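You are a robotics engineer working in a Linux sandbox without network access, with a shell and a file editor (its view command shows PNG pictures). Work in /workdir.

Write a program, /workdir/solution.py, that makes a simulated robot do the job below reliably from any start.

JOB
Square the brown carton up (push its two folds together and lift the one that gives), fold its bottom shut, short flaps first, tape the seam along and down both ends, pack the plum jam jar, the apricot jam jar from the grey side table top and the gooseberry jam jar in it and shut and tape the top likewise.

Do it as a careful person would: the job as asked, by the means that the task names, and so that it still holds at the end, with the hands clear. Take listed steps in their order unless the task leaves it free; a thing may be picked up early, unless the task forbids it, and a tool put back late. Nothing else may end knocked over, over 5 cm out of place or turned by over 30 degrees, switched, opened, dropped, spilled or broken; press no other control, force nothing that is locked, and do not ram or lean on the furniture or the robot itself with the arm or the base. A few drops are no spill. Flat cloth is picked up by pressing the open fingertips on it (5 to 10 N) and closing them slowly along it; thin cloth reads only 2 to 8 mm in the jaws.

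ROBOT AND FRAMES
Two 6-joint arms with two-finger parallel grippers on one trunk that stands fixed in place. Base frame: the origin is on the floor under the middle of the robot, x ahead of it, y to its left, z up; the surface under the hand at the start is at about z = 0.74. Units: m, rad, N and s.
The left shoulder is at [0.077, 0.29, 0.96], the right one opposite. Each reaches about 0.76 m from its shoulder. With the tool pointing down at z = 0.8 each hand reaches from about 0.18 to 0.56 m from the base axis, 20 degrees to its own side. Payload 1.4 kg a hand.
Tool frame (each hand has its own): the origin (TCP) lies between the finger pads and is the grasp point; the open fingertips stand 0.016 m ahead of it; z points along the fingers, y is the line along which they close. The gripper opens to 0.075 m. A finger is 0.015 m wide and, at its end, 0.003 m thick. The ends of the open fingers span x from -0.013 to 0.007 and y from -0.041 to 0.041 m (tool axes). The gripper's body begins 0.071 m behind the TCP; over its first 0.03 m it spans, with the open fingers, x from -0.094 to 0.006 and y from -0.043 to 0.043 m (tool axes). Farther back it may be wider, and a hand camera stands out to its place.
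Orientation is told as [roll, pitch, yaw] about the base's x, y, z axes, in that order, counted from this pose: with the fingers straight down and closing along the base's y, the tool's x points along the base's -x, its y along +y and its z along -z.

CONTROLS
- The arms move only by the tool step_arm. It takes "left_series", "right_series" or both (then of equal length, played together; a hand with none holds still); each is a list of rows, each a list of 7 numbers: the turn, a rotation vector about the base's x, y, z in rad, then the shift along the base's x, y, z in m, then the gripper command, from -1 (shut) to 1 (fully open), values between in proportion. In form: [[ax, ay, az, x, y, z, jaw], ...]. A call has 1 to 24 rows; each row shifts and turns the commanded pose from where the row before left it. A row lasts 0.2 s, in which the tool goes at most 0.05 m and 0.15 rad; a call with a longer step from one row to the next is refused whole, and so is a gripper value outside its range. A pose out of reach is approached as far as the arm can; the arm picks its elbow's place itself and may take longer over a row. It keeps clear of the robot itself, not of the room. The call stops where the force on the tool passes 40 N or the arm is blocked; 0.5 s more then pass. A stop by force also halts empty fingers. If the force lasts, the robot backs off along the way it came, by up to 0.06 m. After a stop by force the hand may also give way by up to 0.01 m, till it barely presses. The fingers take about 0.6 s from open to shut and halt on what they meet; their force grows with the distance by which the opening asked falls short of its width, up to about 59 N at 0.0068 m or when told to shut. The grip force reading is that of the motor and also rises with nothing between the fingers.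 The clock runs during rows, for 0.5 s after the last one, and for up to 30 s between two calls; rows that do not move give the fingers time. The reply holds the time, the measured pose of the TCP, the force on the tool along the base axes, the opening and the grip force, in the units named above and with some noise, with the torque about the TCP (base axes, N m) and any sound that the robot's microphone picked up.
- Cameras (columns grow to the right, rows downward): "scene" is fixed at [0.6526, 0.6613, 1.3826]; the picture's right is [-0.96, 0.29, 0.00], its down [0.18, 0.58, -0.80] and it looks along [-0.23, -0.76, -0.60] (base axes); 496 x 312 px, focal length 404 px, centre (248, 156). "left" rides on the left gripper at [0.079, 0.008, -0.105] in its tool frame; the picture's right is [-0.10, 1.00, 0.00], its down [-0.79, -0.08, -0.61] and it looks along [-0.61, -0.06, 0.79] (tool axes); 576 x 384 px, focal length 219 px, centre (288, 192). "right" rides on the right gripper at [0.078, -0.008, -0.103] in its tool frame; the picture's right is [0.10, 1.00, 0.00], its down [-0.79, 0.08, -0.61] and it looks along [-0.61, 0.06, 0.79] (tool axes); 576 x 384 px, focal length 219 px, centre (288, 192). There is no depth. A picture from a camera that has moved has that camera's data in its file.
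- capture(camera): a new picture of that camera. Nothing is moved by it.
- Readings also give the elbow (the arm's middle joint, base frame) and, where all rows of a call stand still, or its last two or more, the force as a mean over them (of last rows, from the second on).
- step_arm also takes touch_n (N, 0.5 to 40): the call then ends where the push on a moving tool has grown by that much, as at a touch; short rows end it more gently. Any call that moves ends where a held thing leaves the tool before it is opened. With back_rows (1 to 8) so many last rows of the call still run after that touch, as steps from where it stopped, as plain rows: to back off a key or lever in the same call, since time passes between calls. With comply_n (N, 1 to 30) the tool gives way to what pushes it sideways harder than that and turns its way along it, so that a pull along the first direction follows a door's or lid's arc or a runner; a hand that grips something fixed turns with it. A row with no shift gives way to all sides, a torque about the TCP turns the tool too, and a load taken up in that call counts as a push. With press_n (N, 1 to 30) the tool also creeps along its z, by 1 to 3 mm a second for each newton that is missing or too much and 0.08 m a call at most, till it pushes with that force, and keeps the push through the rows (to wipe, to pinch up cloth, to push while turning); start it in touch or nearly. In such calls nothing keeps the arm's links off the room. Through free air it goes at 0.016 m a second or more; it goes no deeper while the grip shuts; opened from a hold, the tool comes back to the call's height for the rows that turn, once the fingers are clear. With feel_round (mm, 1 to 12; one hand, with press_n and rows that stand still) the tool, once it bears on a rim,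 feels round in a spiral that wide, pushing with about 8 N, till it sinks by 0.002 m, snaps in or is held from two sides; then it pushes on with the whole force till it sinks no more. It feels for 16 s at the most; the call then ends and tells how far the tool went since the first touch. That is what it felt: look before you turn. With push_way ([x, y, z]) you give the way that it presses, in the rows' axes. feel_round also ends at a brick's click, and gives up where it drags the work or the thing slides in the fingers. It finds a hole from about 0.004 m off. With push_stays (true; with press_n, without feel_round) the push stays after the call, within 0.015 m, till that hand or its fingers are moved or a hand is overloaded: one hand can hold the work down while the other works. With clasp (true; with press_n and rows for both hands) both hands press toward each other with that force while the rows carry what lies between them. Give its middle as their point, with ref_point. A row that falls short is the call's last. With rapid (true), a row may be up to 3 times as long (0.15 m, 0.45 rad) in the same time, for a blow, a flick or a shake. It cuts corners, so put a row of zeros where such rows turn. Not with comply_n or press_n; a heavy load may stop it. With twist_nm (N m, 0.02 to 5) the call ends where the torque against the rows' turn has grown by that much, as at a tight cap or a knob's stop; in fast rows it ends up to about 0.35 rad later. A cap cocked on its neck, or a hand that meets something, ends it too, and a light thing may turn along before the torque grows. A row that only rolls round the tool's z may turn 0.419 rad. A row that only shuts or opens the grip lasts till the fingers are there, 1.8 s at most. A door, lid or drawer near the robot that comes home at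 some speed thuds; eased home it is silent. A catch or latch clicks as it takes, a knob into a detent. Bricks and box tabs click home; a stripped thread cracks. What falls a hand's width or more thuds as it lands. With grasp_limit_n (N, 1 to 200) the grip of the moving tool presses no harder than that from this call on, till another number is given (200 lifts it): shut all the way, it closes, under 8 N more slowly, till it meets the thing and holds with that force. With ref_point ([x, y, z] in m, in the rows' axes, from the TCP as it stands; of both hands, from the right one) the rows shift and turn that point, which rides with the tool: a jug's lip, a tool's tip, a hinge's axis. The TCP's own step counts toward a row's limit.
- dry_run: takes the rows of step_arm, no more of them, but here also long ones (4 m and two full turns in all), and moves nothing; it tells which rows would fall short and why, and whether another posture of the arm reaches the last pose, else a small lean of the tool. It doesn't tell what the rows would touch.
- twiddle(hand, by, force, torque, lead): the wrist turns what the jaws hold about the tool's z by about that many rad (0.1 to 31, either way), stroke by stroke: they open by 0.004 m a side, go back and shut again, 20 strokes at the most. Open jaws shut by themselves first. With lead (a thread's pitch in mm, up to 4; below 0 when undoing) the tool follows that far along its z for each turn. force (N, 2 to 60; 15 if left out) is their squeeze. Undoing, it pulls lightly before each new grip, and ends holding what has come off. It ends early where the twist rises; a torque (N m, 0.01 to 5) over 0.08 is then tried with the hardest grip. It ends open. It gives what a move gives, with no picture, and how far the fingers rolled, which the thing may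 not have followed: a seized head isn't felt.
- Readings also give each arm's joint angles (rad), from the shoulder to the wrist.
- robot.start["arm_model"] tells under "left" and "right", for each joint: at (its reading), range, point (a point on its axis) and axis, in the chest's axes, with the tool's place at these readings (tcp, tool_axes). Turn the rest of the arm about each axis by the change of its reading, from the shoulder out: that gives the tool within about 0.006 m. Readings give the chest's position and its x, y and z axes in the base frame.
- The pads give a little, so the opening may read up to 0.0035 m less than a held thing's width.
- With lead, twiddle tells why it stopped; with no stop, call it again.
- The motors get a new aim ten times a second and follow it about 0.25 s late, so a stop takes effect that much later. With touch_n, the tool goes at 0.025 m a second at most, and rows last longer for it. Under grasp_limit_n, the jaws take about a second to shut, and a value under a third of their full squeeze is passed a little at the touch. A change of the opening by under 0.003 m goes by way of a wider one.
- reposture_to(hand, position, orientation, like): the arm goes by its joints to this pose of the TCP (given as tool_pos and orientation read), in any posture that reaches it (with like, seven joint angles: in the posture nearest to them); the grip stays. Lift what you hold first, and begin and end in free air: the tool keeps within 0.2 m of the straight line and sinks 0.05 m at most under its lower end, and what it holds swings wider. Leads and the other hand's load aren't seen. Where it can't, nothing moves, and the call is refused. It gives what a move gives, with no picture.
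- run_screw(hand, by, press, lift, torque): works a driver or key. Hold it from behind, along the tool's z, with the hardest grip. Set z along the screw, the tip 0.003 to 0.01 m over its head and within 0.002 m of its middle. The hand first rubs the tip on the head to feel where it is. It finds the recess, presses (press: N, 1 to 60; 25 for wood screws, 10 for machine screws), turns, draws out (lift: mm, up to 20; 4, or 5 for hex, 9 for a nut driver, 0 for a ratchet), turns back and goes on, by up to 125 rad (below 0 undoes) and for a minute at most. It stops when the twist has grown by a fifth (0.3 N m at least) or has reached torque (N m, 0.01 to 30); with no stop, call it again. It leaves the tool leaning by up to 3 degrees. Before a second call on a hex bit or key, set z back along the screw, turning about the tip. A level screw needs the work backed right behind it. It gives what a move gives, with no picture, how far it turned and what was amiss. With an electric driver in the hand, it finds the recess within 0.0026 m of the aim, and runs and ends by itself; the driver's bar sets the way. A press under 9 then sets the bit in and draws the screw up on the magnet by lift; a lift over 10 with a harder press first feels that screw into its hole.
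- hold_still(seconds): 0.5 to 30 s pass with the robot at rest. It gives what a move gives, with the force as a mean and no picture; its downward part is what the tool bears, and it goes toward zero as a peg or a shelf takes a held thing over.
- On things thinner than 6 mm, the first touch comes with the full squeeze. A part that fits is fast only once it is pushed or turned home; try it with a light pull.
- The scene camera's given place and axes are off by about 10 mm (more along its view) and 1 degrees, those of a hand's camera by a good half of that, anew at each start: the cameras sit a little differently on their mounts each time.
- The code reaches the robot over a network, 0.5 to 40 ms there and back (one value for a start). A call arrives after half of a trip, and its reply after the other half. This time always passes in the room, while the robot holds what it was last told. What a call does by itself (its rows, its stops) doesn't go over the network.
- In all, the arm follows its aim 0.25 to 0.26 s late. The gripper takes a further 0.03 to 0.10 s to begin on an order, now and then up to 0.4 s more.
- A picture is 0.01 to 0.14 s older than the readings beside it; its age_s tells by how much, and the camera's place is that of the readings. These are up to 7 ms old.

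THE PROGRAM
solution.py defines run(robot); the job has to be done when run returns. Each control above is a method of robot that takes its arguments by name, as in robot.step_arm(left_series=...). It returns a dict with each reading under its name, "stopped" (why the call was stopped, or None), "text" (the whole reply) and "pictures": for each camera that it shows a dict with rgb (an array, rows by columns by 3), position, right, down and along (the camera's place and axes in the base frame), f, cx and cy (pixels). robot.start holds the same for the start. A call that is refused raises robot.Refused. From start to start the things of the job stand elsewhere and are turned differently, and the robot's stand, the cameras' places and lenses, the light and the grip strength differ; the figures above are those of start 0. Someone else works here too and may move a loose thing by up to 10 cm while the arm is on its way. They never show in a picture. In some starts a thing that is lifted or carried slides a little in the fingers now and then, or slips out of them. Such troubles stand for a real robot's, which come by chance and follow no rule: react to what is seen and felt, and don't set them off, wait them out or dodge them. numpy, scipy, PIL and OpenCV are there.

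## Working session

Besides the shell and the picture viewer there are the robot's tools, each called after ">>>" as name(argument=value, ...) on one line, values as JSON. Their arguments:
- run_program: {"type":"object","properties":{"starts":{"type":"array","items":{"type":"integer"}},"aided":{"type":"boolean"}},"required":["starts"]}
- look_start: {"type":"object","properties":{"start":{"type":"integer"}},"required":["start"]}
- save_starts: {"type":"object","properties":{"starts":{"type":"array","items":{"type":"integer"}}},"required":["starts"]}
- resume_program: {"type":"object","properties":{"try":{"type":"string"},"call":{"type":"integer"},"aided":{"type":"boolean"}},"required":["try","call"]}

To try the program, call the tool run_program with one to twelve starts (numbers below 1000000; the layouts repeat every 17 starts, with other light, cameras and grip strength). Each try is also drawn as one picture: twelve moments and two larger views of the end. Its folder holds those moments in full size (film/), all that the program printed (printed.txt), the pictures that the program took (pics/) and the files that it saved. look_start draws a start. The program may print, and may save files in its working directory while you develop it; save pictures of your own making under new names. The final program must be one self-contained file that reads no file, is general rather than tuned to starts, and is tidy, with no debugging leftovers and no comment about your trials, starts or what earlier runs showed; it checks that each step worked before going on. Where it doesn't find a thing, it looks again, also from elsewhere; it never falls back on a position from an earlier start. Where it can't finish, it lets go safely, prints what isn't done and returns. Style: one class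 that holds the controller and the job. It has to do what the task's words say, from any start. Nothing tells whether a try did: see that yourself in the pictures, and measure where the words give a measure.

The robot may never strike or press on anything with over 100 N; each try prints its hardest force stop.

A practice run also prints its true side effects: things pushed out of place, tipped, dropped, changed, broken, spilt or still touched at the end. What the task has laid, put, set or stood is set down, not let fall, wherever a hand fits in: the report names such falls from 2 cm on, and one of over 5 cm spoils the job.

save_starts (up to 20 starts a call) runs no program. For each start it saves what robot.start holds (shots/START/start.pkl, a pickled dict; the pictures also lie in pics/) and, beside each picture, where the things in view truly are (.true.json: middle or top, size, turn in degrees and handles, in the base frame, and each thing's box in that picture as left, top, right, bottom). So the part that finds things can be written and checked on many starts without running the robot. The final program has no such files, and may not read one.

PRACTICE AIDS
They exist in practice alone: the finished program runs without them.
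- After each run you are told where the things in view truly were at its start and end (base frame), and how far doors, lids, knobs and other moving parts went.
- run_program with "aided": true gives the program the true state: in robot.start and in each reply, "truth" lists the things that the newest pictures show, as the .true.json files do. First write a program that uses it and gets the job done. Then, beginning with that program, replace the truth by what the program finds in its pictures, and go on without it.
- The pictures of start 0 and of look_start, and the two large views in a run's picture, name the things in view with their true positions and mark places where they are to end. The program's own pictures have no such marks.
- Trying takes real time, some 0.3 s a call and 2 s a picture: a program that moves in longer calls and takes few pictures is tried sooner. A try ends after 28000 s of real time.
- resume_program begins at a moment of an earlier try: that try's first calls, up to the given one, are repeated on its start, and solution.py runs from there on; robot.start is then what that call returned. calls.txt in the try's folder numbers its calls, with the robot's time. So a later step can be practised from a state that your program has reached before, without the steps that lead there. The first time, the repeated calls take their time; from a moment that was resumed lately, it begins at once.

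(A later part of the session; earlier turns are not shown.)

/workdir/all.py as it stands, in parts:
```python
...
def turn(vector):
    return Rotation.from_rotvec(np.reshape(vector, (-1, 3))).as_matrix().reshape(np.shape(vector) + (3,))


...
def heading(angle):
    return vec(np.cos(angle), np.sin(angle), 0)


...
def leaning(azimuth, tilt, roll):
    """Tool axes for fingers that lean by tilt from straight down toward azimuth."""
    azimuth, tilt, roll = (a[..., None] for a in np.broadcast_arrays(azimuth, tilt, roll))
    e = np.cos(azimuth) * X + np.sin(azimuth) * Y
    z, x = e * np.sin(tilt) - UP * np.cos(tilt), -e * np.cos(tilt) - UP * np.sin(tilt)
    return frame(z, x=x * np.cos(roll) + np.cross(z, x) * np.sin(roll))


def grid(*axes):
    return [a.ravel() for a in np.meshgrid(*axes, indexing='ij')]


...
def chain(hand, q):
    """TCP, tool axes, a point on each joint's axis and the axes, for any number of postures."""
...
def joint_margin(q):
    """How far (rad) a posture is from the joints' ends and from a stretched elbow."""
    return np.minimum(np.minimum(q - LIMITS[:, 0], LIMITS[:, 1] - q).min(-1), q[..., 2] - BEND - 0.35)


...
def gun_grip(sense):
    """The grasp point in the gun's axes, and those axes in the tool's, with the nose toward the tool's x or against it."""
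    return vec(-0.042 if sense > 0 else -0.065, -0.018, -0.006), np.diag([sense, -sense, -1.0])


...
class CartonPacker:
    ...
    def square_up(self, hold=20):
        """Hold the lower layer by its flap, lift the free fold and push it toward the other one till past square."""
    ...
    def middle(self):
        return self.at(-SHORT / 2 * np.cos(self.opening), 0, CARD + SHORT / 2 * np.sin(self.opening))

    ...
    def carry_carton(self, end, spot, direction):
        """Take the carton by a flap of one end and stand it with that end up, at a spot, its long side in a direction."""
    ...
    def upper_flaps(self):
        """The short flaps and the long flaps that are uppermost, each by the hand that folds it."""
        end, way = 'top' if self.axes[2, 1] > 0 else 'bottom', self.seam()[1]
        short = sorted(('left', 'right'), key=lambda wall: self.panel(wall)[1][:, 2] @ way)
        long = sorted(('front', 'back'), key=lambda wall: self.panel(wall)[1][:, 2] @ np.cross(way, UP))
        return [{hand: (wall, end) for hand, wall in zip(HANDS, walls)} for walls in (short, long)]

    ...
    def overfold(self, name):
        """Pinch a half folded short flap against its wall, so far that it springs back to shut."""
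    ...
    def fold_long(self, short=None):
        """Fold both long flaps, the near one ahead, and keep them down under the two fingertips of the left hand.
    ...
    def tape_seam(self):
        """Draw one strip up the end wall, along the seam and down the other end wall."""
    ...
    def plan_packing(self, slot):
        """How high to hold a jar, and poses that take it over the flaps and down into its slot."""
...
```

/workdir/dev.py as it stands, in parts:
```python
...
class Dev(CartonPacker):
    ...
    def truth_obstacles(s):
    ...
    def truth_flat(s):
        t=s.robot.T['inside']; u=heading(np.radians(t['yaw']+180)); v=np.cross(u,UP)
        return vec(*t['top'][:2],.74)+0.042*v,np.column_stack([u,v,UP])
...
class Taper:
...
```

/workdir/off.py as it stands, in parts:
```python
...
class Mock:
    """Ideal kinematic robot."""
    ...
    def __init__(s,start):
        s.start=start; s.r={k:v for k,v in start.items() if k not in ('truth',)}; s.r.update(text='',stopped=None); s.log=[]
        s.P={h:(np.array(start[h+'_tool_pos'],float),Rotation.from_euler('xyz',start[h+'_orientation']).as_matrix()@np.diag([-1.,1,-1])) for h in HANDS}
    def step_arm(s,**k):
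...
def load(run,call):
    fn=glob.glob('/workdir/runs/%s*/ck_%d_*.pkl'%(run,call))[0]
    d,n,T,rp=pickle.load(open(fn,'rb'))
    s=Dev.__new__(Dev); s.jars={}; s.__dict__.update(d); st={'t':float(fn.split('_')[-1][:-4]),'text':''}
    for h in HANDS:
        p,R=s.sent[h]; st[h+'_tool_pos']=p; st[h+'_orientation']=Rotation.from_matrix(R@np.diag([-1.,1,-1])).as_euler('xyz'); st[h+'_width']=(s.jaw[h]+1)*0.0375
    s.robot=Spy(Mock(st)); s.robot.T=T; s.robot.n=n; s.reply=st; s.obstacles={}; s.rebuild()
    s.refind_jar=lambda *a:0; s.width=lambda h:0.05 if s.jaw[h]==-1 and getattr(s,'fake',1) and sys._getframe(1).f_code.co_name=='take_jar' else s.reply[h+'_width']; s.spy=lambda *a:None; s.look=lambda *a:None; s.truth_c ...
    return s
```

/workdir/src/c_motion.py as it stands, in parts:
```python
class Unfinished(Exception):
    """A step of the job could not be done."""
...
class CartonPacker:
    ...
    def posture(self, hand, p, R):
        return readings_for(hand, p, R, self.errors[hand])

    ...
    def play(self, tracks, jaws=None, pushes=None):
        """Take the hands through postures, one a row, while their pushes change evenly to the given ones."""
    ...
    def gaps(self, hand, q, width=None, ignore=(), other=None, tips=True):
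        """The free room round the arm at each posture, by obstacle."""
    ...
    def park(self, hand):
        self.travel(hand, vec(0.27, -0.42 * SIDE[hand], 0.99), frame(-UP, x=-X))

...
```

>>> resume_program(try="065_start2", call=649, aided=true)

```text
start 2: the program ran to its end; ended at 1218 s after 52 calls; force stops 0; side effects: none; picture: runs/066_start2/film.png
truly, at the start (base frame, m): plum jam jar middle [0.383, 0.275, 0.771], turned 109.0 degrees; brown carton inside top [0.395, 0.121, 0.813], turned -103.0 degrees; apricot jam jar middle [0.593, 0.385, 0.771], turned 123.0 degrees; gooseberry jam jar middle [0.34, 0.402, 0.771], turned 23.0 degrees; brown carton back bottom flap middle [0.323, -0.006, 0.751], turned to 0.0 degrees (shut 90.0, open 0.0); brown carton right bottom flap middle [0.32, -0.036, 0.744], turned to -0.0 degrees (shut 90.0, open 0.0); brown carton back wall middle [0.404, -0.025, 0.751], turned to 178.0 degrees (shut 90.0, open 0.0); brown carton right wall middle [0.398, -0.055, 0.744], turned to 2.0 degrees (shut 90.0, open 0.0); brown carton front bottom flap middle [0.355, 0.13, 0.742], turned to 0.0 degrees (shut 90.0, open 0.0); brown carton left bottom flap middle [0.365, 0.158, 0.748], turned to 0.0 degrees (shut 90.0, open 0.0); brown carton back top flap middle [0.486, -0.044, 0.751], turned to 0.0 degrees (shut 90.0, open 0.0); brown carton right top flap middle [0.475, -0.073, 0.744], turned to -0.0 degrees (shut 90.0, open 0.0); brown carton left wall middle [0.443, 0.14, 0.748], turned to 2.0 degrees (shut 90.0, open 0.0); brown carton front top flap middle [0.518, 0.092, 0.742], turned to 0.0 degrees (shut 90.0, open 0.0); brown carton left top flap middle [0.521, 0.122, 0.748],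 turned to 0.0 degrees (shut 90.0, open 0.0); red tape gun middle [0.439, -0.239, 0.769], turned 8.0 degrees
truly, at the end (base frame, m): brown carton middle [0.44, -0.133, 0.79], turned 152.0 degrees; gooseberry jam jar middle [0.341, 0.404, 0.771], turned 26.0 degrees; brown carton left top flap middle [0.53, -0.101, 0.834], turned to 90.3 degrees (shut 90.0, open 0.0); brown carton left wall middle [0.562, -0.117, 0.79], turned to 88.1 degrees (shut 90.0, open 0.0); brown carton front top flap middle [0.457, -0.102, 0.838], turned to 90.3 degrees (shut 90.0, open 0.0); brown carton back top flap middle [0.488, -0.036, 0.838], turned to 90.3 degrees (shut 90.0, open 0.0); brown carton back wall middle [0.505, -0.005, 0.79], turned to 91.9 degrees (shut 90.0, open 0.0); brown carton right top flap middle [0.415, -0.037, 0.834], turned to 90.0 degrees (shut 90.0, open 0.0); brown carton right wall middle [0.383, -0.021, 0.79], turned to 88.1 degrees (shut 90.0, open 0.0); carton leaflet middle [0.683, 0.099, 0.873], turned -85.0 degrees; red tape gun middle [0.374, -0.308, 0.769], turned -89.0 degrees; dish cloth middle [0.07, 0.719, 0.915], its own corners [[0.038, 0.695, 0.901], [0.091, 0.643, 0.903], [0.173, 0.76, 0.901], [-0.041, 0.786, 0.901]], 39% lying open
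truly, parts that move: brown carton back bottom flap turns from 90 (shut) to 0 (open) degrees: 0 at the start, 0 to 0 on the way, 0 at the end; brown carton right bottom flap turns from 90 (shut) to 0 (open) degrees: -0 at the start, -0 to -0 on the way, -0 at the end; brown carton back wall turns from 90 (shut) to 0 (open) degrees: 178 at the start, 91.9 to 178 on the way, 91.9 at the end; brown carton right wall turns from 90 (shut) to 0 (open) degrees: 2 at the start, 2 to 88.1 on the way, 88.1 at the end; brown carton front bottom flap turns from 90 (shut) to 0 (open) degrees: 0 at the start, 0 to 0 on the way, 0 at the end; brown carton left bottom flap turns from 90 (shut) to 0 (open) degrees: 0 at the start, 0 to 90.3 on the way, 90.3 at the end; brown carton back top flap turns from 90 (shut) to 0 (open) degrees: 0 at the start, -10.7 to 90.3 on the way, 90.3 at the end; brown carton right top flap turns from 90 (shut) to 0 (open) degrees: -0 at the start, -0 to 112.3 on the way, 90 at the end
steady (0.300,1.100,-1.571,0.075,0.083)
[652] -122 -50 roller (-120.1,-0.5,-52.0) a 98 F (-0.2,1.0,1.0) left (73,-11,3) (-0.6,0.9,-13.4)
   [657] heard: rip
[657] -116 -50 roller (-110.6,-0.3,-47.5) a 97 F (5.6,0.6,0.6) left (72,-12,2) (-2.4,0.7,-19.3)
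   [658] heard: snap, rip, rip
[658] -116 -3 roller (-109.1,-1.1,3.0) a 98 F (5.4,1.0,1.2) left (72,-12,2) (-2.4,0.7,-19.3)
[659] -107 20 roller (-87.3,2.9,16.7) a 101 F (-0.4,1.1,0.9) left (72,-12,2) (-2.4,0.7,-19.3)
[660] -95 20 roller (-89.2,-0.2,18.8) a 98 F (-0.3,0.9,0.0) left (73,-10,3) (-0.8,0.6,-12.6)
[661] -93 12 roller (-85.8,0.5,11.7) a 99 F (-0.3,0.9,-5.8) left (72,-10,3) (-0.7,0.6,-12.4)
   [662] heard: rip, rip, rip
[662] -30 12 roller (-29.0,0.1,12.4) a 90 F (0.3,0.7,-5.5) left (72,-10,3) (-0.9,0.7,-12.7)
CK half call 663
   [668] heard: rip, rip, rip
   [669] heard: rip, rip, rip
[669] 82 12 roller (80.8,4.2,11.3) a 54 F (-1.4,-4.7,-9.1) left (81,-70,-36) (-0.9,0.8,-11.0)
   [670] heard: rip
[670] 95 12 roller (92.1,2.7,11.3) a 50 F (0.3,-1.1,-6.5) left (81,-70,-36) (-0.9,0.8,-11.0)
CK edge call 671
[672] 92 12 roller (87.9,-0.5,15.9) a 49 F (1.3,1.2,0.3) left (81,-70,-36) (-0.9,0.8,-11.0)
[673] 120 12 roller (121.1,0.1,12.1) a 48 F (-0.6,-1.3,-0.5) left (81,-70,-36) (-0.9,0.8,-11.0)
[674] 120 -12 roller (121.3,-1.5,-11.4) a 47 F (-0.3,-0.5,-0.2) left (81,-70,-36) (-0.9,0.8,-11.0)
   [675] heard: rip
[675] 113 -14 roller (107.4,4.1,-16.0) a 46 F (-4.8,0.7,0.3) left (83,-69,-36) (2.2,0.7,-11.4)
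   [676] heard: snap, rip, snap, rip
[676] 113 -55 roller (107.2,16.6,-67.8) a 45 F (-4.7,1.5,-0.8) left (83,-69,-36) (2.2,0.7,-11.4)
CK down call 677
   [678] heard: snap
[678] 107 -55 roller (110.4,-5.6,-49.0) a 58 F (-4.9,3.8,1.7) left (83,-69,-36) (2.2,0.7,-11.4)
[679] 113 -55 roller (119.0,-4.9,-51.2) a 59 F (-0.1,2.0,1.4) left (82,-69,-36) (-0.5,0.7,-11.5)
[680] 147 -30 roller (148.8,-1.1,-29.5) a 59 F (-1.4,-4.1,-3.3) left (82,-69,-36) (-0.6,0.7,-11.6)
     truth 8 res 0.9 moved (0,0,0) (0.0,0.0,0.0) open 88.1 fb:90 rb:89 bb:90 rt:90 lb:90 bt:90 ft:90 lt:90
CK taped call 684
peek from (-0.61,0.36,0.70)
peek from (0.18,-0.77,0.61)
     truth 9 res 1.0 moved (0,0,0) (0.1,0.1,0.0) open 88.1 fb:90 rb:89 bb:90 rt:90 lb:90 bt:90 ft:90 lt:90
CK seen call 701
```

```bash
cd /workdir && ls runs/066_start2/pics | tail -8 && cat mont.py
```

```text
756_left.json
756_left.png
768_left.json
768_left.png
773_right.json
773_right.png
774_scene.json
774_scene.png
import sys
from PIL import Image, ImageDraw
def mont(files,out,cols=2,scale=1.0,crop=None):
    ims=[Image.open(f).convert('RGB') for f in files]
    if crop: ims=[i.crop(crop) for i in ims]
    ims=[i.resize((int(i.width*scale),int(i.height*scale)),Image.LANCZOS) for i in ims]
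    w=max(i.width for i in ims);h=max(i.height for i in ims)
    rows=(len(ims)+cols-1)//cols
    W=Image.new('RGB',(w*cols,h*rows))
    for k,i in enumerate(ims):
        ImageDraw.Draw(i).text((3,3),files[k].split('/')[-1],fill=(255,0,255))
        W.paste(i,((k%cols)*w,(k//cols)*h))
    W.save(out)
if __name__=='__main__':
    crop=None
    a=sys.argv[1:]
    if a[0].startswith('crop='): crop=tuple(int(x) for x in a.pop(0)[5:].split(','))
    mont(a[2:],'v/m.png',int(a[0]),float(a[1]),crop)
```

```bash
cd /workdir && python3 mont.py 2 1.0 runs/066_start2/pics/768_left.png runs/066_start2/pics/773_right.png runs/066_start2/pics/774_scene.png runs/066_start2/pics/756_left.png
```

```text
(no output)
```

View /workdir/v/m.png

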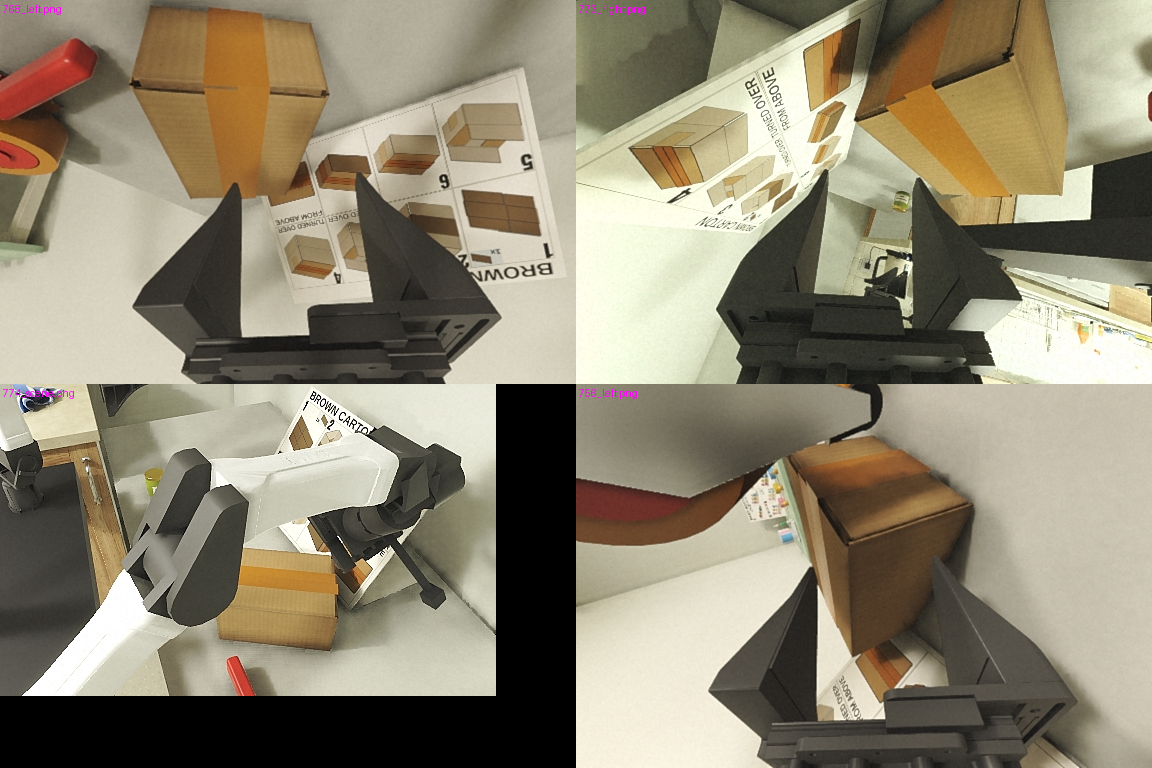

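```bash
cd /workdir && cp -r src bak/src_2340 && cat lay.py && python3 lay.py && ls shots/0 shots/0/pics
```

```text
from model import *
import glob
def truth(s):
    T={}
    for c in ('left','right','scene'):
        for t in json.load(open(f'shots/{s}/pics/000_{c}.true.json'))['things']: T[t['name'].replace('brown carton ','')]=t
    return T
if __name__=='__main__':
  ims=[]
  for s in range(17):
    T=truth(s); im=np.full((330,360,3),255,np.uint8); S=260
    def px(p): return (int(190-p[1]*S),int(290-p[0]*S))
    def rect(c,yaw,lo,hi,col,t=1):
        R=rot(UP,np.radians(yaw))[:2,:2]; cv2.polylines(im,[np.array([px(np.array(c[:2])+R@A(a,b)) for a,b in (lo,(hi[0],lo[1]),hi,(lo[0],hi[1]))])],True,col,t,cv2.LINE_AA)
    rect((0,0),0,(-0.06,-0.415),(0.165,0.415),(0,0,0))
    for y in (-.3,.3): cv2.circle(im,px((0.06,y)),int(0.5*S),(200,200,200),1); cv2.circle(im,px((0.06,y)),int(0.06*S),(0,0,0),1)
    t=T['inside']; a=t['yaw']+180; v=A(np.sin(np.radians(a)),-np.cos(np.radians(a))); F=A(*t['top'][:2])+0.042*v
    rect(F,a,(-0.24,-0.118),(0.1,0.118),(160,100,0)); rect(F,a,(-0.1,-0.048),(0.1,0.048),(160,100,0))
    if 'carton leaflet' in T:
        l=T['carton leaflet']; rect(l['centre'],l['yaw']+180,(-0.21,-0.0965),(0.21,0.0965),(0,0,255)); rect(l['centre'],l['yaw']+180,(-0.44,-0.12),(0.9,0.48),(0,160,0))
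    if 'red tape gun' in T:
        g=T['red tape gun']; rect(g['centre'],g['yaw'],(-0.153,-0.029),(0,-0.007),(255,0,0)); rect(g['centre'],g['yaw'],(0.08,-0.062),(0.154,-0.02),(255,0,0)); cv2.circle(im,px(A(*g['centre'][:2])+rot(UP,np.radians(g['yaw']))[:2,:2]@A(0.035,0.007)),int(.055*S),(255,0,0),1)
    for n,col in (('plum',(128,0,128)),('apricot',(255,140,0)),('gooseberry',(0,160,0))):
        if n+' jam jar' in T: cv2.circle(im,px(T[n+' jam jar']['centre']),7,col,-1)
    cv2.putText(im,str(s),(3,20),0,0.7,(0,0,0),2); ims.append(im)
    print(s,'F',f(F,3),'a',a,'gun',T.get('red tape gun',{}).get('centre'),T.get('red tape gun',{}).get('yaw'),'leaf',T.get('carton leaflet',{}).get('centre'),T.get('carton leaflet',{}).get('yaw'))
  save(ims,5)
0 F (0.425,-0.120) a 45.0 gun [0.247, -0.416, 0.769] -40.0 leaf [0.632, -0.392, 0.873] -135.0
1 F (0.440,-0.167) a 47.0 gun [0.233, -0.456, 0.769] -39.0 leaf [0.632, -0.462, 0.873] -135.0
2 F (0.436,0.112) a 77.0 gun [0.439, -0.239, 0.769] 8.0 leaf None None
3 F (0.428,-0.301) a 45.0 gun [0.237, -0.617, 0.769] -39.0 leaf [0.597, -0.568, 0.873] -135.0
4 F (0.370,-0.051) a 48.0 gun [0.198, -0.443, 0.769] -40.0 leaf [0.54, -0.363, 0.873] -136.0
5 F (0.315,-0.321) a 47.0 gun [0.11, -0.567, 0.769] -39.0 leaf [0.508, -0.559, 0.873] -134.0
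6 F (0.257,-0.168) a 47.0 gun [0.116, -0.524, 0.769] -40.0 leaf [0.445, -0.421, 0.873] -133.0
7 F (0.357,-0.159) a 45.0 gun [0.166, -0.475, 0.769] -39.0 leaf [0.526, -0.427, 0.873] -135.0
8 F (0.428,-0.230) a 45.0 gun [0.237, -0.546, 0.769] -39.0 leaf [0.597, -0.498, 0.873] -135.0
9 F (0.463,-0.195) a 45.0 gun [0.272, -0.511, 0.769] -39.0 leaf [0.632, -0.462, 0.873] -135.0
10 F (0.428,-0.301) a 45.0 gun [0.237, -0.617, 0.769] -39.0 leaf [0.597, -0.568, 0.873] -135.0
11 F (0.444,-0.139) a 22.0 gun [0.257, -0.435, 0.769] -45.0 leaf [0.67, -0.292, 0.873] -131.0
12 F (0.334,-0.173) a 32.0 gun [0.127, -0.445, 0.769] -39.0 leaf [0.529, -0.408, 0.873] -134.0
13 F (0.412,-0.287) a 27.0 gun [0.221, -0.568, 0.769] -31.0 leaf [0.597, -0.568, 0.873] -135.0
14 F (0.428,-0.230) a 45.0 gun [0.237, -0.546, 0.769] -39.0 leaf [0.597, -0.498, 0.873] -135.0
15 F (0.428,-0.142) a 39.0 gun [0.139, -0.442, 0.769] -50.0 leaf [0.526, -0.427, 0.873] -135.0
16 F (0.416,-0.264) a 39.0 gun [0.32, -0.722, 0.769] -40.0 leaf [0.563, -0.512, 0.873] -131.0
shots/0:
pics
start.pkl

shots/0/pics:
000_left.json
000_left.png
000_left.true.json
000_right.json
000_right.png
000_right.true.json
000_scene.json
000_scene.png
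000_scene.true.json
```

View /workdir/v/m.png

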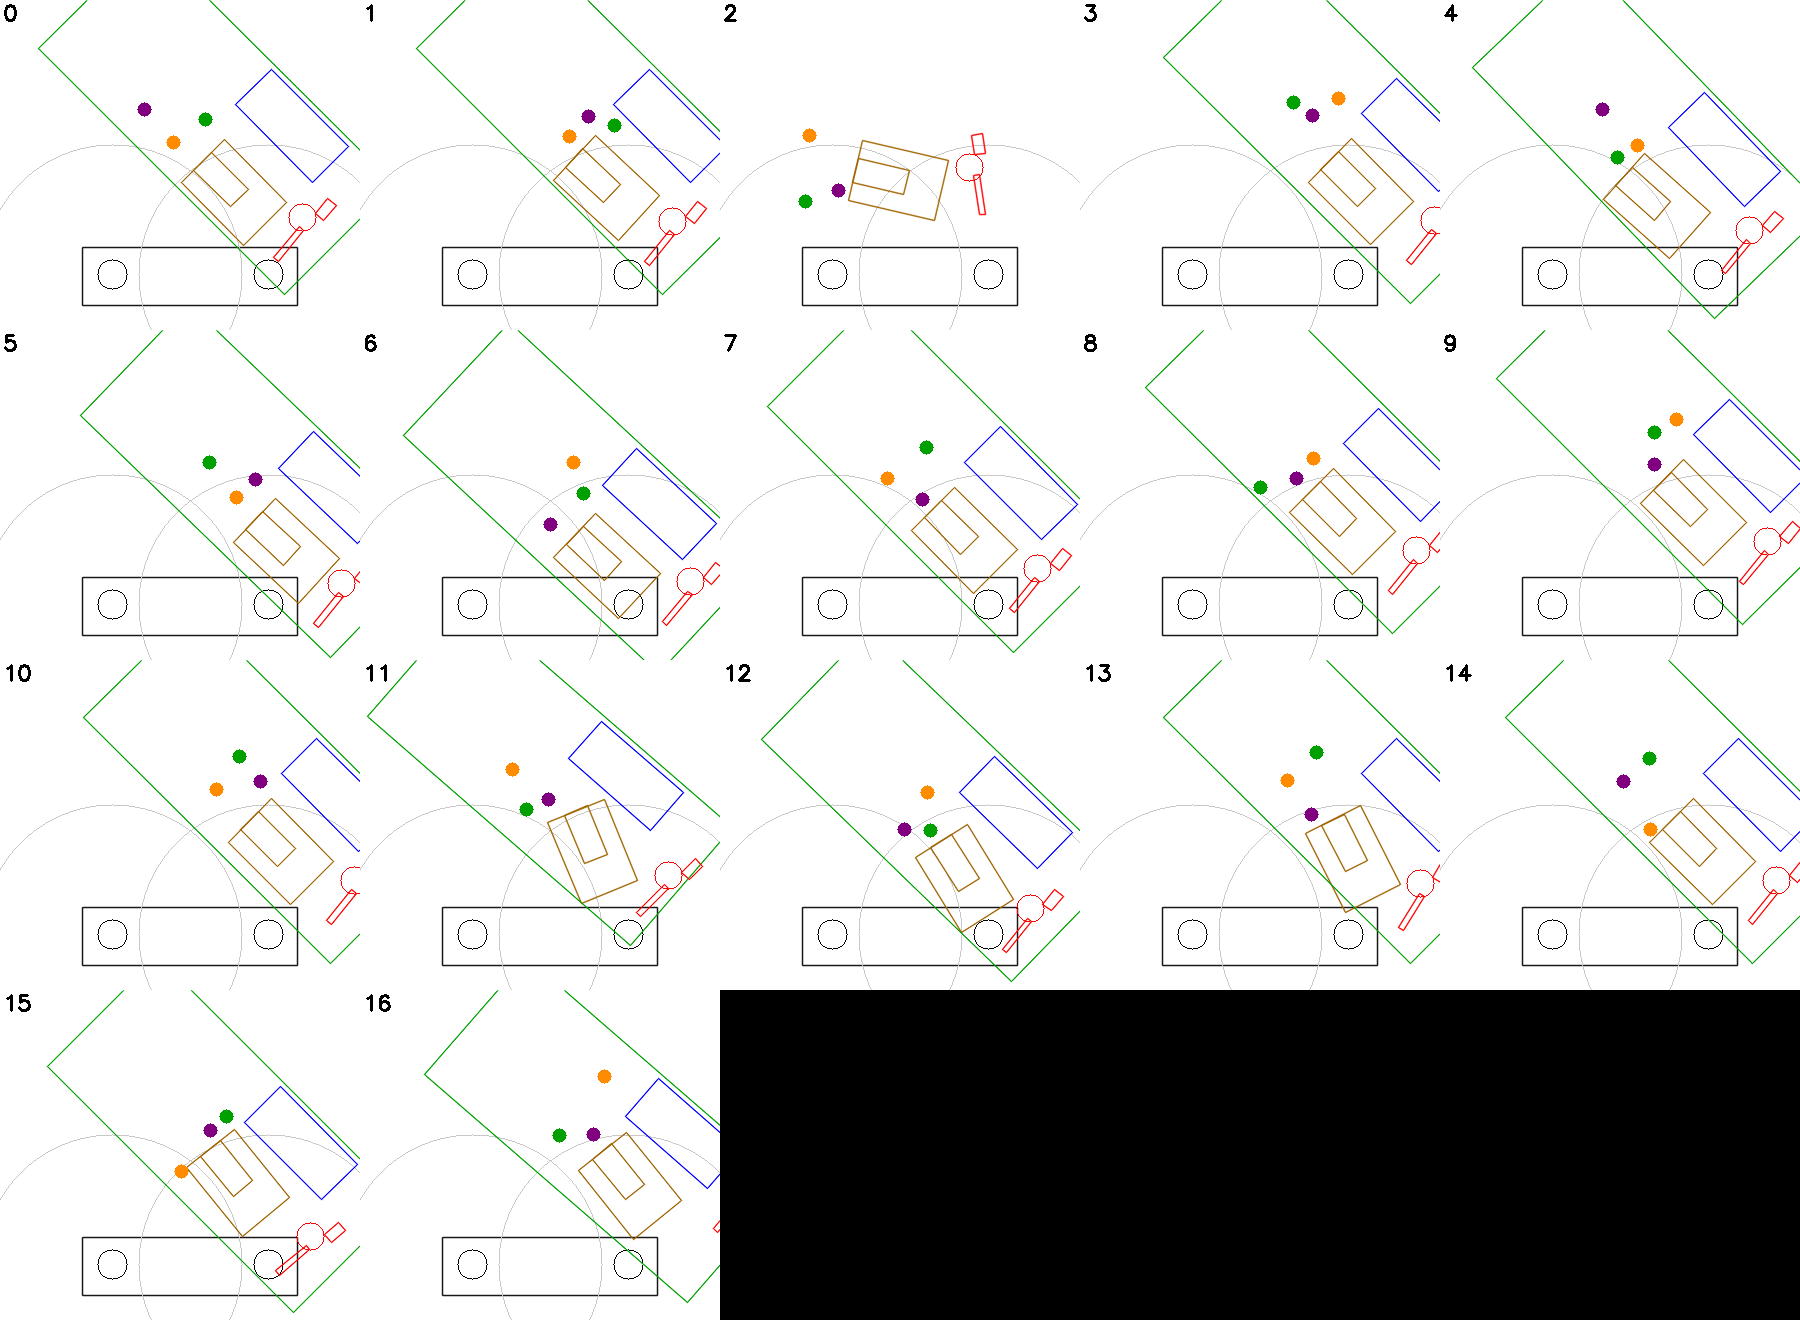

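View /workdir/v/all_scene.png

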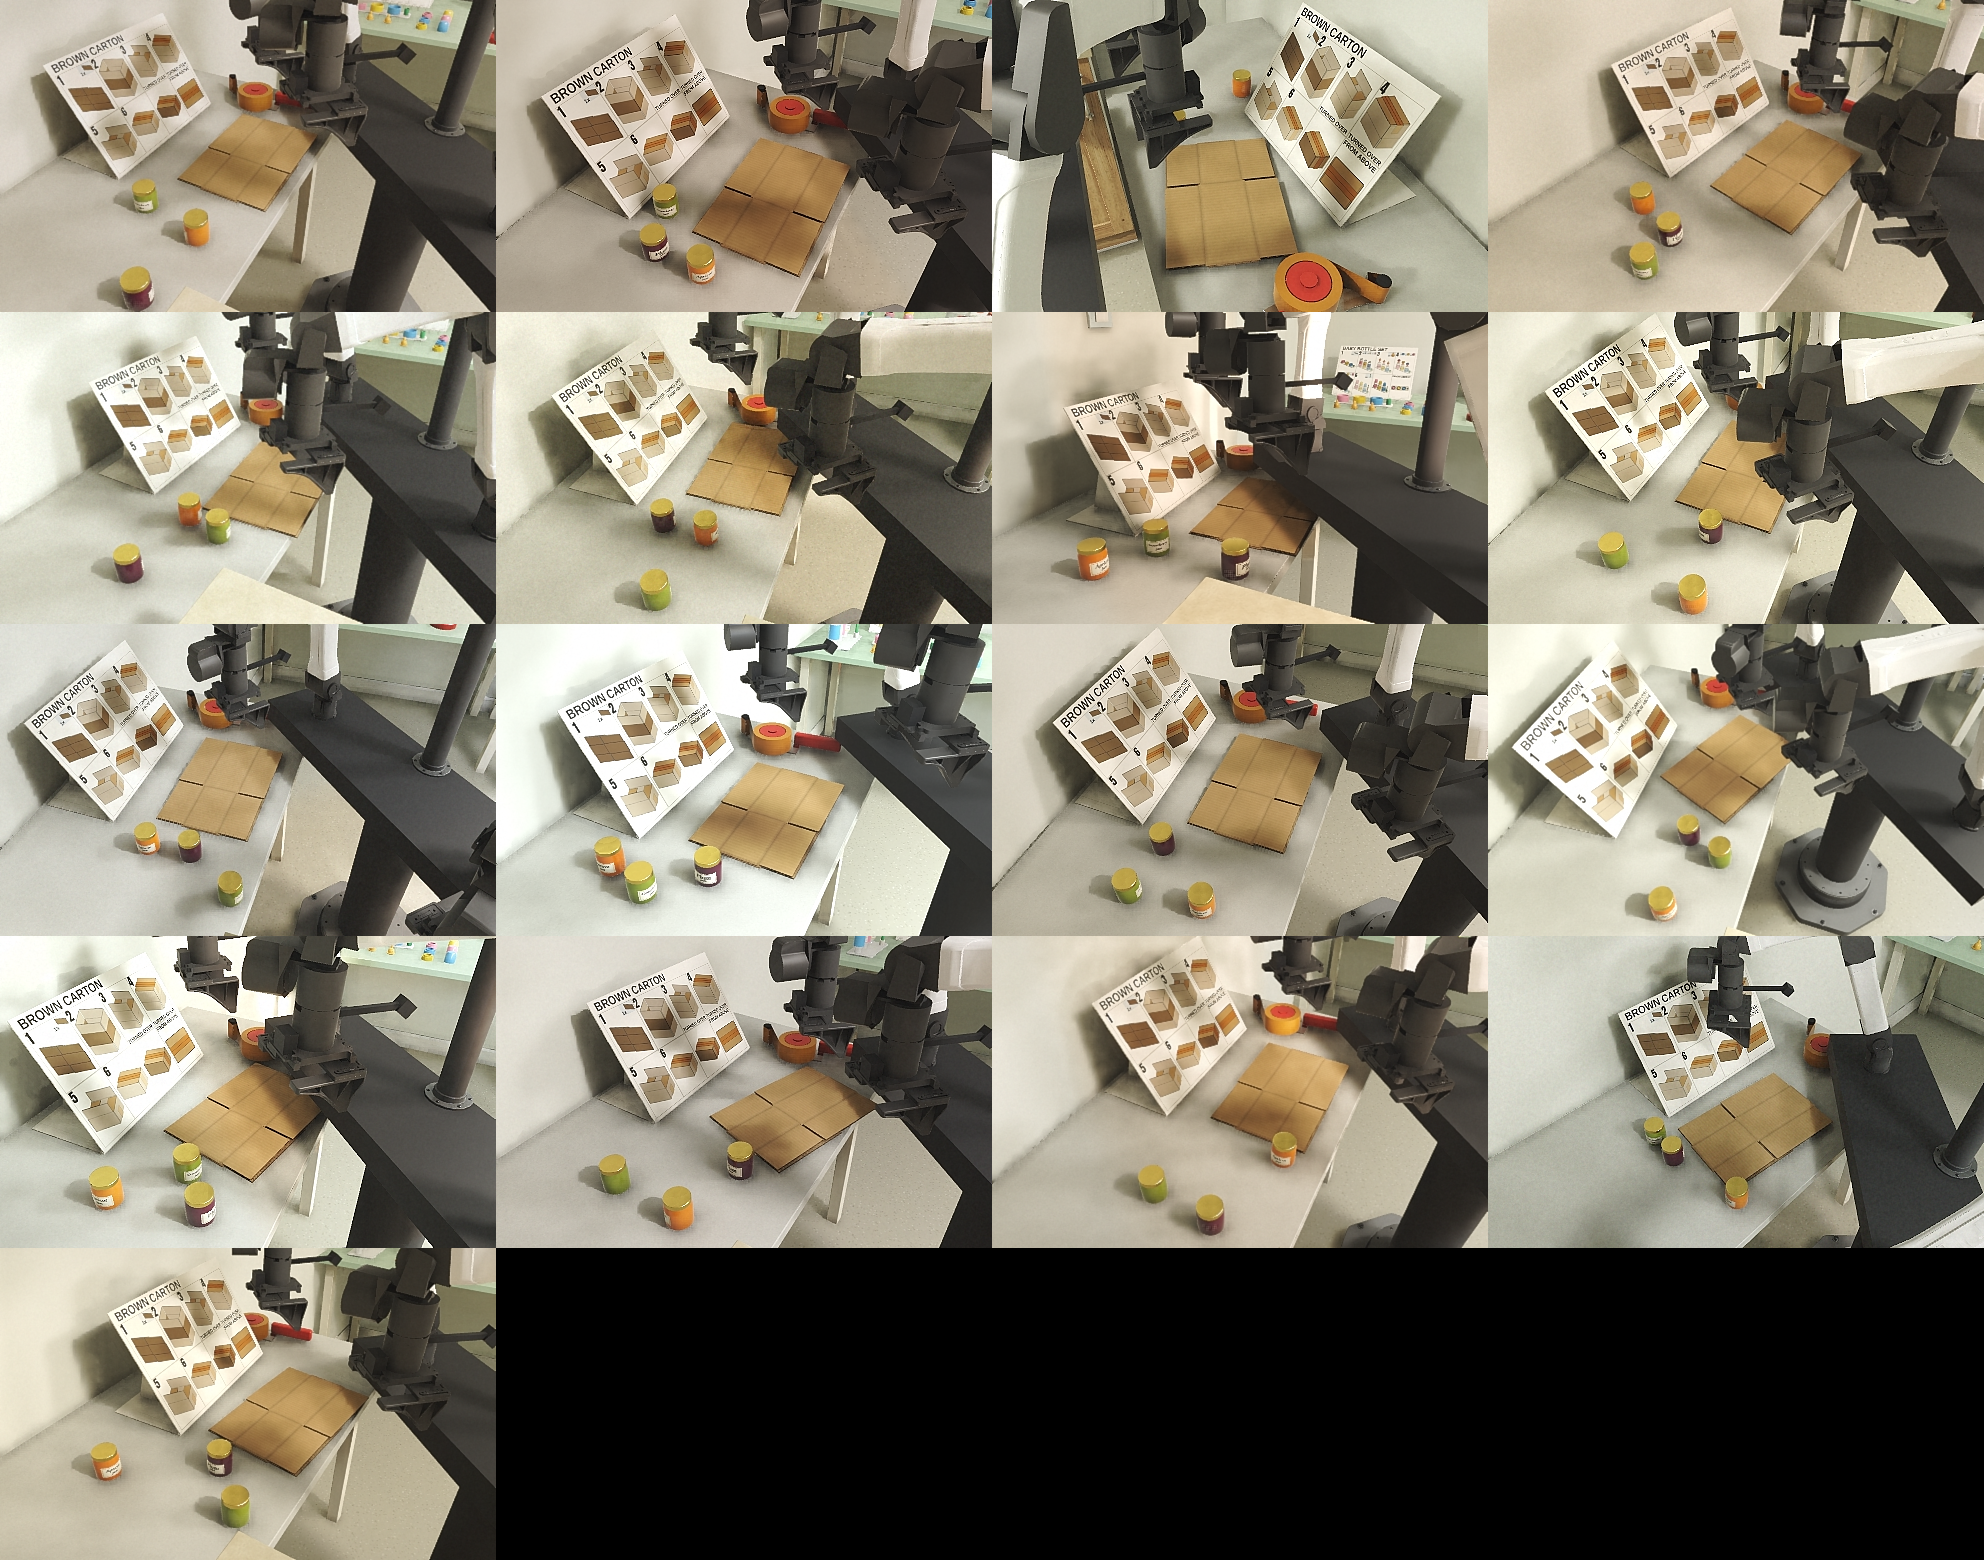

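```bash
cd /workdir && cat >> off.py <<'EOF'
def stub(s):
    s.refind_jar=lambda *a:0; s.width=lambda h:0.05 if s.jaw[h]==-1 and sys._getframe(1).f_code.co_name=='take_jar' else s.reply[h+'_width']; s.spy=lambda *a:None; s.look=lambda *a:None; s.truth_carton=lambda:None; s.state=lambda:None; s.show=lambda *a,**k:None; s.ck=lambda n:None; s.settle=lambda *a,**k:None; s.gunstate=lambda:None; s.peek=lambda *a:None; Taper.rep=lambda *a:None
def truth(n):
    T={}
    for c in ('left','right','scene'):
        for t in json.load(open(f'/workdir/shots/{n}/pics/000_{c}.true.json'))['things']: T[t['name'].replace('brown carton ','')]=t
    if n==2: T['carton leaflet']={'centre':[0.683,0.099,0.873],'yaw':-85}
    return T
def layout(n):
    st=pickle.load(open(f'/workdir/shots/{n}/start.pkl','rb')); st.pop('truth',None)
    s=Dev(Mock(st)); s.robot.T=truth(n); s.robot.seen=list(s.robot.T); s.truth_obstacles(); s.robot.seen=[]; s.origin,s.axes=s.truth_flat(); stub(s); return s
def teleport(s):
    def travel(hand,p,R,jaw=None,ignore=()):
        q=s.posture(hand,p,R)
        if joint_margin(q)<0: raise Unfinished('travel goal out of reach '+sys._getframe(1).f_code.co_name)
        s.play({hand:[q]},None if jaw is None else {hand:jaw})
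    s.travel=travel
    def send(goals):
        r=dict(s.reply)
        for h in HANDS:
            s.sent[h]=p,R=goals[h][-1]; r[h+'_tool_pos']=p; r[h+'_orientation']=Rotation.from_matrix(R@np.diag([-1.,1,-1])).as_euler('xyz'); r[h+'_width']=(s.jaw[h]+1)*0.0375
        s.reply=r
    s.send=send; s.command=lambda h,q,push:chain(h,q)[:2]; s.robot.hold_still=lambda **k:None
def stand(s,spot,yaw,end='bottom'):
    y=UP*(1 if end=='top' else -1); x=heading(yaw); s.axes=np.column_stack([x,y,-np.cross(x,y)]); s.opening=np.radians(88); s.origin=np.zeros(3); s.origin=vec(*spot[:2],TABLE+DEEP/2+(0.002 if end=='top' else FLAP))-s.middle()
    s.flaps={(w,'bottom'):np.pi/2 for w in WALLS} if end=='top' else {}
def hold_gun(s,sense=1):
    grip,A=gun_grip(sense); s.obstacles.pop('gun',None)
    s.held['right']={'weight':4.0,'middle':A@(vec(0.03,-0.005,0)-grip),'point':A@(ROLLER-grip),'balls':np.column_stack([(GUN_BALLS[:,:3]-grip)@A.T,GUN_BALLS[:,3]]),'grip':grip,'axes':A}
EOF
cat > t3.py <<'EOF'
from off import *
import io,contextlib
def trial(n,spot,yaw,keep=('leaflet',),verbose=False):
    s=layout(n); teleport(s); s.obstacles={k:v for k,v in s.obstacles.items() if k in keep}
    res=''; worst=[9]
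    best=s.best
    def b(hand,p,R,*a,**k):
        sc,i=best(hand,p,R,*a,**k)
        if i is not None: worst[0]=min(worst[0],joint_margin(s.posture(hand,p[i],np.broadcast_to(R,p.shape+(3,))[i])).min())
        return sc,i
    s.best=b
    def step(tag,fn):
        nonlocal res
        s.held['right']=None; worst[0]=9
        try:
            with contextlib.redirect_stdout(sys.stdout if verbose else io.StringIO()): s.park('left'); s.park('right'); fn()
            res+='.' if worst[0]>0.08 else ':'
        except Unfinished as e:
            res+=tag
            if verbose: print('FAIL',tag,e)
    for end in ('bottom','top'):
        up=str.upper if end=='top' else str.lower
        stand(s,spot,yaw,end); short,long=s.upper_flaps()
        if end=='top': step('P',lambda:[s.plan_packing(k) for k in SLOTS])
        step(up('s'),s.fold_short); s.flaps.update({k:np.radians(56) for k in short.values()})
        step(up('r'),lambda:s.overfold(short['right'])); s.flaps[short['right']]=np.pi/2
        if end=='bottom': step('o',lambda:s.overfold(short['left'])); s.flaps[short['left']]=np.pi/2
        step(up('l'),lambda:s.fold_long(short['left'] if end=='top' else None)); s.flaps.update({k:np.pi/2 for k in (*long.values(),*short.values())})
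        step(up('t'),lambda:(hold_gun(s),s.tape_seam()))
        if end=='bottom': step('f',s.turn_over)
    return res
if __name__=='__main__':
    t=time.time(); print(trial(0,(0.43,-0.1),np.radians(140),verbose=True),time.time()-t)
EOF
python3 t3.py
```

```text
stroke right ('right', 'bottom') (0.0,-0.4,1.0)
stroke left ('left', 'bottom') (0.6,0.3,-1.0)
pinch -0.09999999999999998 1 0.2
pinch 5.551115123125783e-17 -1 0.1
stroke left ('back', 'bottom') (0.0,0.8,-1.0)
stroke right ('front', 'bottom') (0.5,0.1,1.0)
steep 0.44999999999943113
steady (0.300,1.100,-1.571,0.075,0.083)
tip left (-0.55,-0.75,-0.36) (-0.22,0.55,-0.81)
tip right (0.26,0.74,-0.62) (0.20,0.59,0.78)
stroke right ('right', 'top') (0.0,0.2,1.0)
stroke left ('left', 'top') (0.6,0.3,1.0)
pinch 5.551115123125783e-17 1 0.1
stroke left ('front', 'top') (0.0,-0.8,-1.0)
stroke right ('back', 'top') (0.5,-0.4,1.0)
press 0.45 0.5 -0.5235987755982988
steep 0.44999999999943113
steady (0.300,1.100,-1.571,0.075,0.083)
........... 2.9876708984375
```

```bash
cd /workdir && cat > t4.py <<'EOF'
import os; os.environ['OMP_NUM_THREADS']=os.environ['OPENBLAS_NUM_THREADS']='1'
from t3 import *
from multiprocessing import Pool
xs=np.arange(0.54,0.33,-0.04); ys=np.arange(0.06,-0.31,-0.045)
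def w(a): return trial(0,a[:2],np.radians(a[2]),keep=())
if __name__=='__main__':
  with Pool(2) as P:
    for yaw in (105,120,135,150,165):
        r=P.map(w,[(x,y,yaw) for x in xs for y in ys]); print('yaw',yaw,' '.join('%-9.3f'%y for y in ys))
        for i,x in enumerate(xs): print('   %.2f'%x,' '.join('%-9s'%((k.replace('.','').replace(':','') or '.')+("%d"%k.count(':') if ':' in k else '')) for k in r[i*len(ys):(i+1)*len(ys)]),flush=True)
EOF
time python3 t4.py
```

```text
yaw 105 0.060     0.015     -0.030    -0.075    -0.120    -0.165    -0.210    -0.255    -0.300   
   0.54 sroltfPST oltfPT    oltfPT    tfPT      tfPLT     ltfPT     ltfPT     ltfPLT    ltfPLT   
   0.50 oltfPT    otfPT     tfPT      ltfPT     stfT1     tfT       tfLT      ltfT      ltfLT    
   0.46 otfPT     tfPT      tfPT      tfT       tfT       ltfT      ltfT      ltfT      ltfT     
   0.42 otfPT     tfPT      tfT1      tfT       tfT       tfT       tfT       tfT       ltfT     
   0.38 otfPT     tfPT      tfPT      tfT       tfT       tfT       tfT       tfT       ltfT     
   0.34 otfPT     tfPT      tfPT      tfT1      tfT       tfT       tf        f         tf       
yaw 120 0.060     0.015     -0.030    -0.075    -0.120    -0.165    -0.210    -0.255    -0.300   
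   0.54 sroltfPSRT sroltfPST stfPT1    tfPT      tfPT      tfPT      tfPT      tfPT      sltfPT   
   0.50 srotfPT   tfPT      tfPT      tfPT      stfT      tfT       tfT       stfT      tfT      
   0.46 otPT      tPT       tPT1      tfT       tf        f         fT        f         tfT      
   0.42 tPT       tPT       tT        tT        .         f         f         fT        fT       
   0.38 tPT       tT        tT        tT        .         .         .         T1        fT       
   0.34 otf1      tf        tf        .         .         .         .         lT        lLT1     
yaw 135 0.060     0.015     -0.030    -0.075    -0.120    -0.165    -0.210    -0.255    -0.300   
   0.54 sroltfPSRT sroltfPSRT srtfPSR   srfPS     srfPS     sfPS      sfPS      sfPS1     srltfPST 
   0.50 sroltPSRT srtPS     P         P         P1        sf        f         fT        sfT      
   0.46 tPT       P         P         .         .         .         T         fT        lfT      
   0.42 tP        .1        .         .         .         .         T         T         lfT      
   0.38 P         .         .         .         .         T         lT        lT        slSLT    
   0.34 o         .         .         .         .         lLT       lLT       slSLT     sltSLT   
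yaw 150 0.060     0.015     -0.030    -0.075    -0.120    -0.165    -0.210    -0.255    -0.300   
   0.54 sroPSRL   srlPSR    srlPSR    srPSR     srlPSR    srlPSR    srltPSRT  srtfPSRT  srltfPSRT
   0.50 srlPSR    srPSR     srPS      sPS1      sPS       sT1       sST       sST       sfST     
   0.46 srPS      sP        P         .         T         T         T         T         T1       
   0.42 P         P         .         .         T         T         T         lT        slST     
   0.38 P         .         .         .         T         T         sST1      sltSLT    sltSLT   
   0.34 o         o         .         .         lLT       slSLT     slSLT     sltSLT    sltSLT1  
yaw 165 0.060     0.015     -0.030    -0.075    -0.120    -0.165    -0.210    -0.255    -0.300   
   0.54 sroltPSRT srltPSRT  srltPSRT  srtPSRT   srtPSRT   srtPSRT   srtPSRT   srltPSRT  srltPSRLT
   0.50 srltPSRT  srltPSR   srltPSR   srltPSR   srltPST1  sltPST1   sltST     sltST1    srltSLT1 
   0.46 srlPSR    srlPSR    srPS      sST1      sT        slT       sT        sltT      sltSLT   
   0.42 srPS      sP        T         sT        T         T         slST      sltSLT    sltSLT   
   0.38 P         .         T         T         sST       stST      sltSLT    sltSLT    sltSLT   
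   0.34 o         .         sT        slSLT     slSLT     sltSLT    sltSLT    sltSLT    sltSLT   
real	5m18.260s
user	9m55.195s
sys	0m8.787s
```

```bash
cd /workdir && cat > t5.py <<'EOF'
import os; os.environ['OMP_NUM_THREADS']=os.environ['OPENBLAS_NUM_THREADS']='1'
from off import *
import io,contextlib
from multiprocessing import Pool
xs=np.arange(0.62,0.33,-0.04); ys=np.arange(0.1,-0.31,-0.05)
def w(a):
    s=layout(0); teleport(s); s.obstacles={}; u=heading(np.radians(a[2])); s.origin,s.axes=vec(a[0],a[1],TABLE),np.column_stack([u,np.cross(u,UP),UP])
    with contextlib.redirect_stdout(io.StringIO()):
        try: s.park('left'); s.park('right'); s.square_up()
        except Unfinished as e: return 'pin' if 'lower' in str(e) else 'hook' if 'free fold' in str(e) else 'go'
        try: s.carry_carton('bottom',vec(0.44,-0.13),np.radians(132))
        except Unfinished as e: return 'carry'
    return '.'
if __name__=='__main__':
  with Pool(2) as P:
    for yaw in (30,45,60,75):
        r=P.map(w,[(x,y,yaw) for x in xs for y in ys]); print('yaw',yaw,' '.join('%-6.2f'%y for y in ys))
        for i,x in enumerate(xs): print('   %.2f'%x,' '.join('%-6s'%k for k in r[i*len(ys):(i+1)*len(ys)]),flush=True)
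EOF
time python3 t5.py
```

```text
yaw 30 0.10   0.05   0.00   -0.05  -0.10  -0.15  -0.20  -0.25  -0.30 
   0.62 carry  carry  .      .      .      .      .      .      .     
   0.58 carry  .      .      .      .      .      .      .      .     
   0.54 .      .      .      .      .      .      .      .      .     
   0.50 carry  .      .      .      .      .      .      .      .     
   0.46 carry  carry  carry  .      .      .      .      .      .     
   0.42 hook   hook   hook   hook   hook   hook   hook   hook   .     
   0.38 hook   hook   hook   hook   hook   hook   hook   hook   .     
   0.34 pin    pin    pin    pin    pin    pin    pin    pin    pin   
yaw 45 0.10   0.05   0.00   -0.05  -0.10  -0.15  -0.20  -0.25  -0.30 
   0.62 .      .      .      .      .      .      .      .      carry 
   0.58 .      .      .      .      .      .      .      .      .     
   0.54 .      .      .      .      .      .      .      .      .     
   0.50 carry  carry  carry  .      .      .      .      .      .     
   0.46 carry  carry  carry  carry  carry  carry  .      .      .     
   0.42 carry  carry  carry  carry  carry  carry  carry  .      .     
   0.38 pin    pin    pin    pin    pin    pin    pin    pin    pin   
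   0.34 pin    pin    pin    pin    pin    pin    pin    pin    pin   
yaw 60 0.10   0.05   0.00   -0.05  -0.10  -0.15  -0.20  -0.25  -0.30 
   0.62 .      .      .      .      .      .      .      .      .     
   0.58 .      .      .      .      .      .      .      .      .     
   0.54 .      carry  .      .      .      .      .      .      .     
   0.50 carry  carry  carry  carry  .      .      carry  .      .     
   0.46 carry  carry  carry  carry  carry  carry  carry  .      .     
   0.42 carry  carry  carry  carry  carry  carry  pin    pin    pin   
   0.38 pin    pin    pin    pin    pin    pin    pin    pin    pin   
   0.34 pin    pin    pin    pin    pin    pin    pin    pin    pin   
yaw 75 0.10   0.05   0.00   -0.05  -0.10  -0.15  -0.20  -0.25  -0.30 
   0.62 .      .      .      .      .      .      .      .      .     
   0.58 .      .      .      carry  carry  .      .      .      .     
   0.54 .      .      carry  carry  carry  carry  .      .      .     
   0.50 carry  carry  .      carry  carry  carry  carry  .      .     
   0.46 carry  carry  carry  carry  carry  carry  carry  carry  carry 
   0.42 carry  carry  carry  pin    pin    pin    pin    pin    pin   
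   0.38 pin    pin    pin    pin    pin    pin    pin    pin    pin   
   0.34 pin    pin    pin    pin    pin    pin    pin    pin    pin   
real	1m21.037s
user	2m22.392s
sys	0m4.221s
```

```bash
cd /workdir && cat > t6.py <<'EOF'
from off import *
for n in range(17):
    s=layout(n); teleport(s); s.park('left'); s.origin=None; m,A=s.gun; out=[]
    for sense in (-1,1):
        x,lean=grid(np.arange(-0.045,-0.13,-0.01),np.arange(-0.3,0.81,0.1))
        R=A@turn(lean[:,None]*Y)@np.diag([sense,-sense,-1.0])
        p=m+(x[:,None]*X+vec(0,-0.018,-0.006))@A.T
        P=np.stack([p-0.05*R[:,:,2],p],1)
        sc,i=s.best('right',P,R[:,None],np.abs(lean)+5*np.abs(x+0.06),0.05,0.01,tips=False)
        if i is None: out.append('none')
        else:
            q=s.posture('right',P[i],np.array([R[i]]*2)); out.append('x %.3f lean %.1f m %.2f %s'%(x[i],lean[i],joint_margin(q).min(),{k:int(g.min()*1000) for k,g in s.gaps('right',q,0.05,tips=False).items() if g.min()<0.03}))
    R=leaning(*grid(np.arange(-3.1,3.1,0.3),(0,0.15,0.3),np.arange(-3.1,3.1,0.3))); p=m+A@vec(0.035,0.007,0.029)-R@TIP; P=np.stack([p+0.03*UP,p,p+0.08*A[:,0]],1)
    sc,i=s.best('right',P,R[:,None],3*(1+R[:,2,2]),0.05,0.02,tips=False,ignore=['gun'])
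    print(n,out,'drag','%.2f'%sc)
EOF
python3 t6.py
```

```text
0 ['none', 'none'] drag 1.60
1 ['none', 'none'] drag 1.60
2 ["x -0.075 lean 0.0 m 0.79 {'gun': 12}", 'none'] drag 1.60
3 ["x -0.075 lean 0.0 m 0.81 {'gun': 12}", 'none'] drag 1.60
4 ['none', 'none'] drag 1.60
5 ["x -0.075 lean 0.0 m 0.67 {'gun': 12}", "x -0.065 lean -0.1 m 0.09 {'trunk': 10, 'gun': 12}"] drag 1.60
6 ["x -0.055 lean 0.0 m 0.55 {'trunk': 8, 'gun': 4}", 'none'] drag 1.60
7 ['none', 'none'] drag 1.60
8 ["x -0.075 lean 0.0 m 0.74 {'trunk': 19, 'gun': 12}", 'none'] drag 1.60
9 ["x -0.045 lean 0.0 m 0.84 {'trunk': 3, 'gun': 2}", 'none'] drag 1.60
10 ["x -0.075 lean 0.0 m 0.81 {'gun': 12}", 'none'] drag 1.60
11 ['none', 'none'] drag 1.60
12 ['none', 'none'] drag 1.60
13 ["x -0.075 lean 0.0 m 0.82 {'gun': 12}", 'none'] drag 1.60
14 ["x -0.075 lean 0.0 m 0.74 {'trunk': 19, 'gun': 12}", 'none'] drag 1.60
15 ['none', 'none'] drag 1.60
16 ["x -0.075 lean 0.0 m 0.48 {'gun': 12}", 'none'] drag 0.65
```

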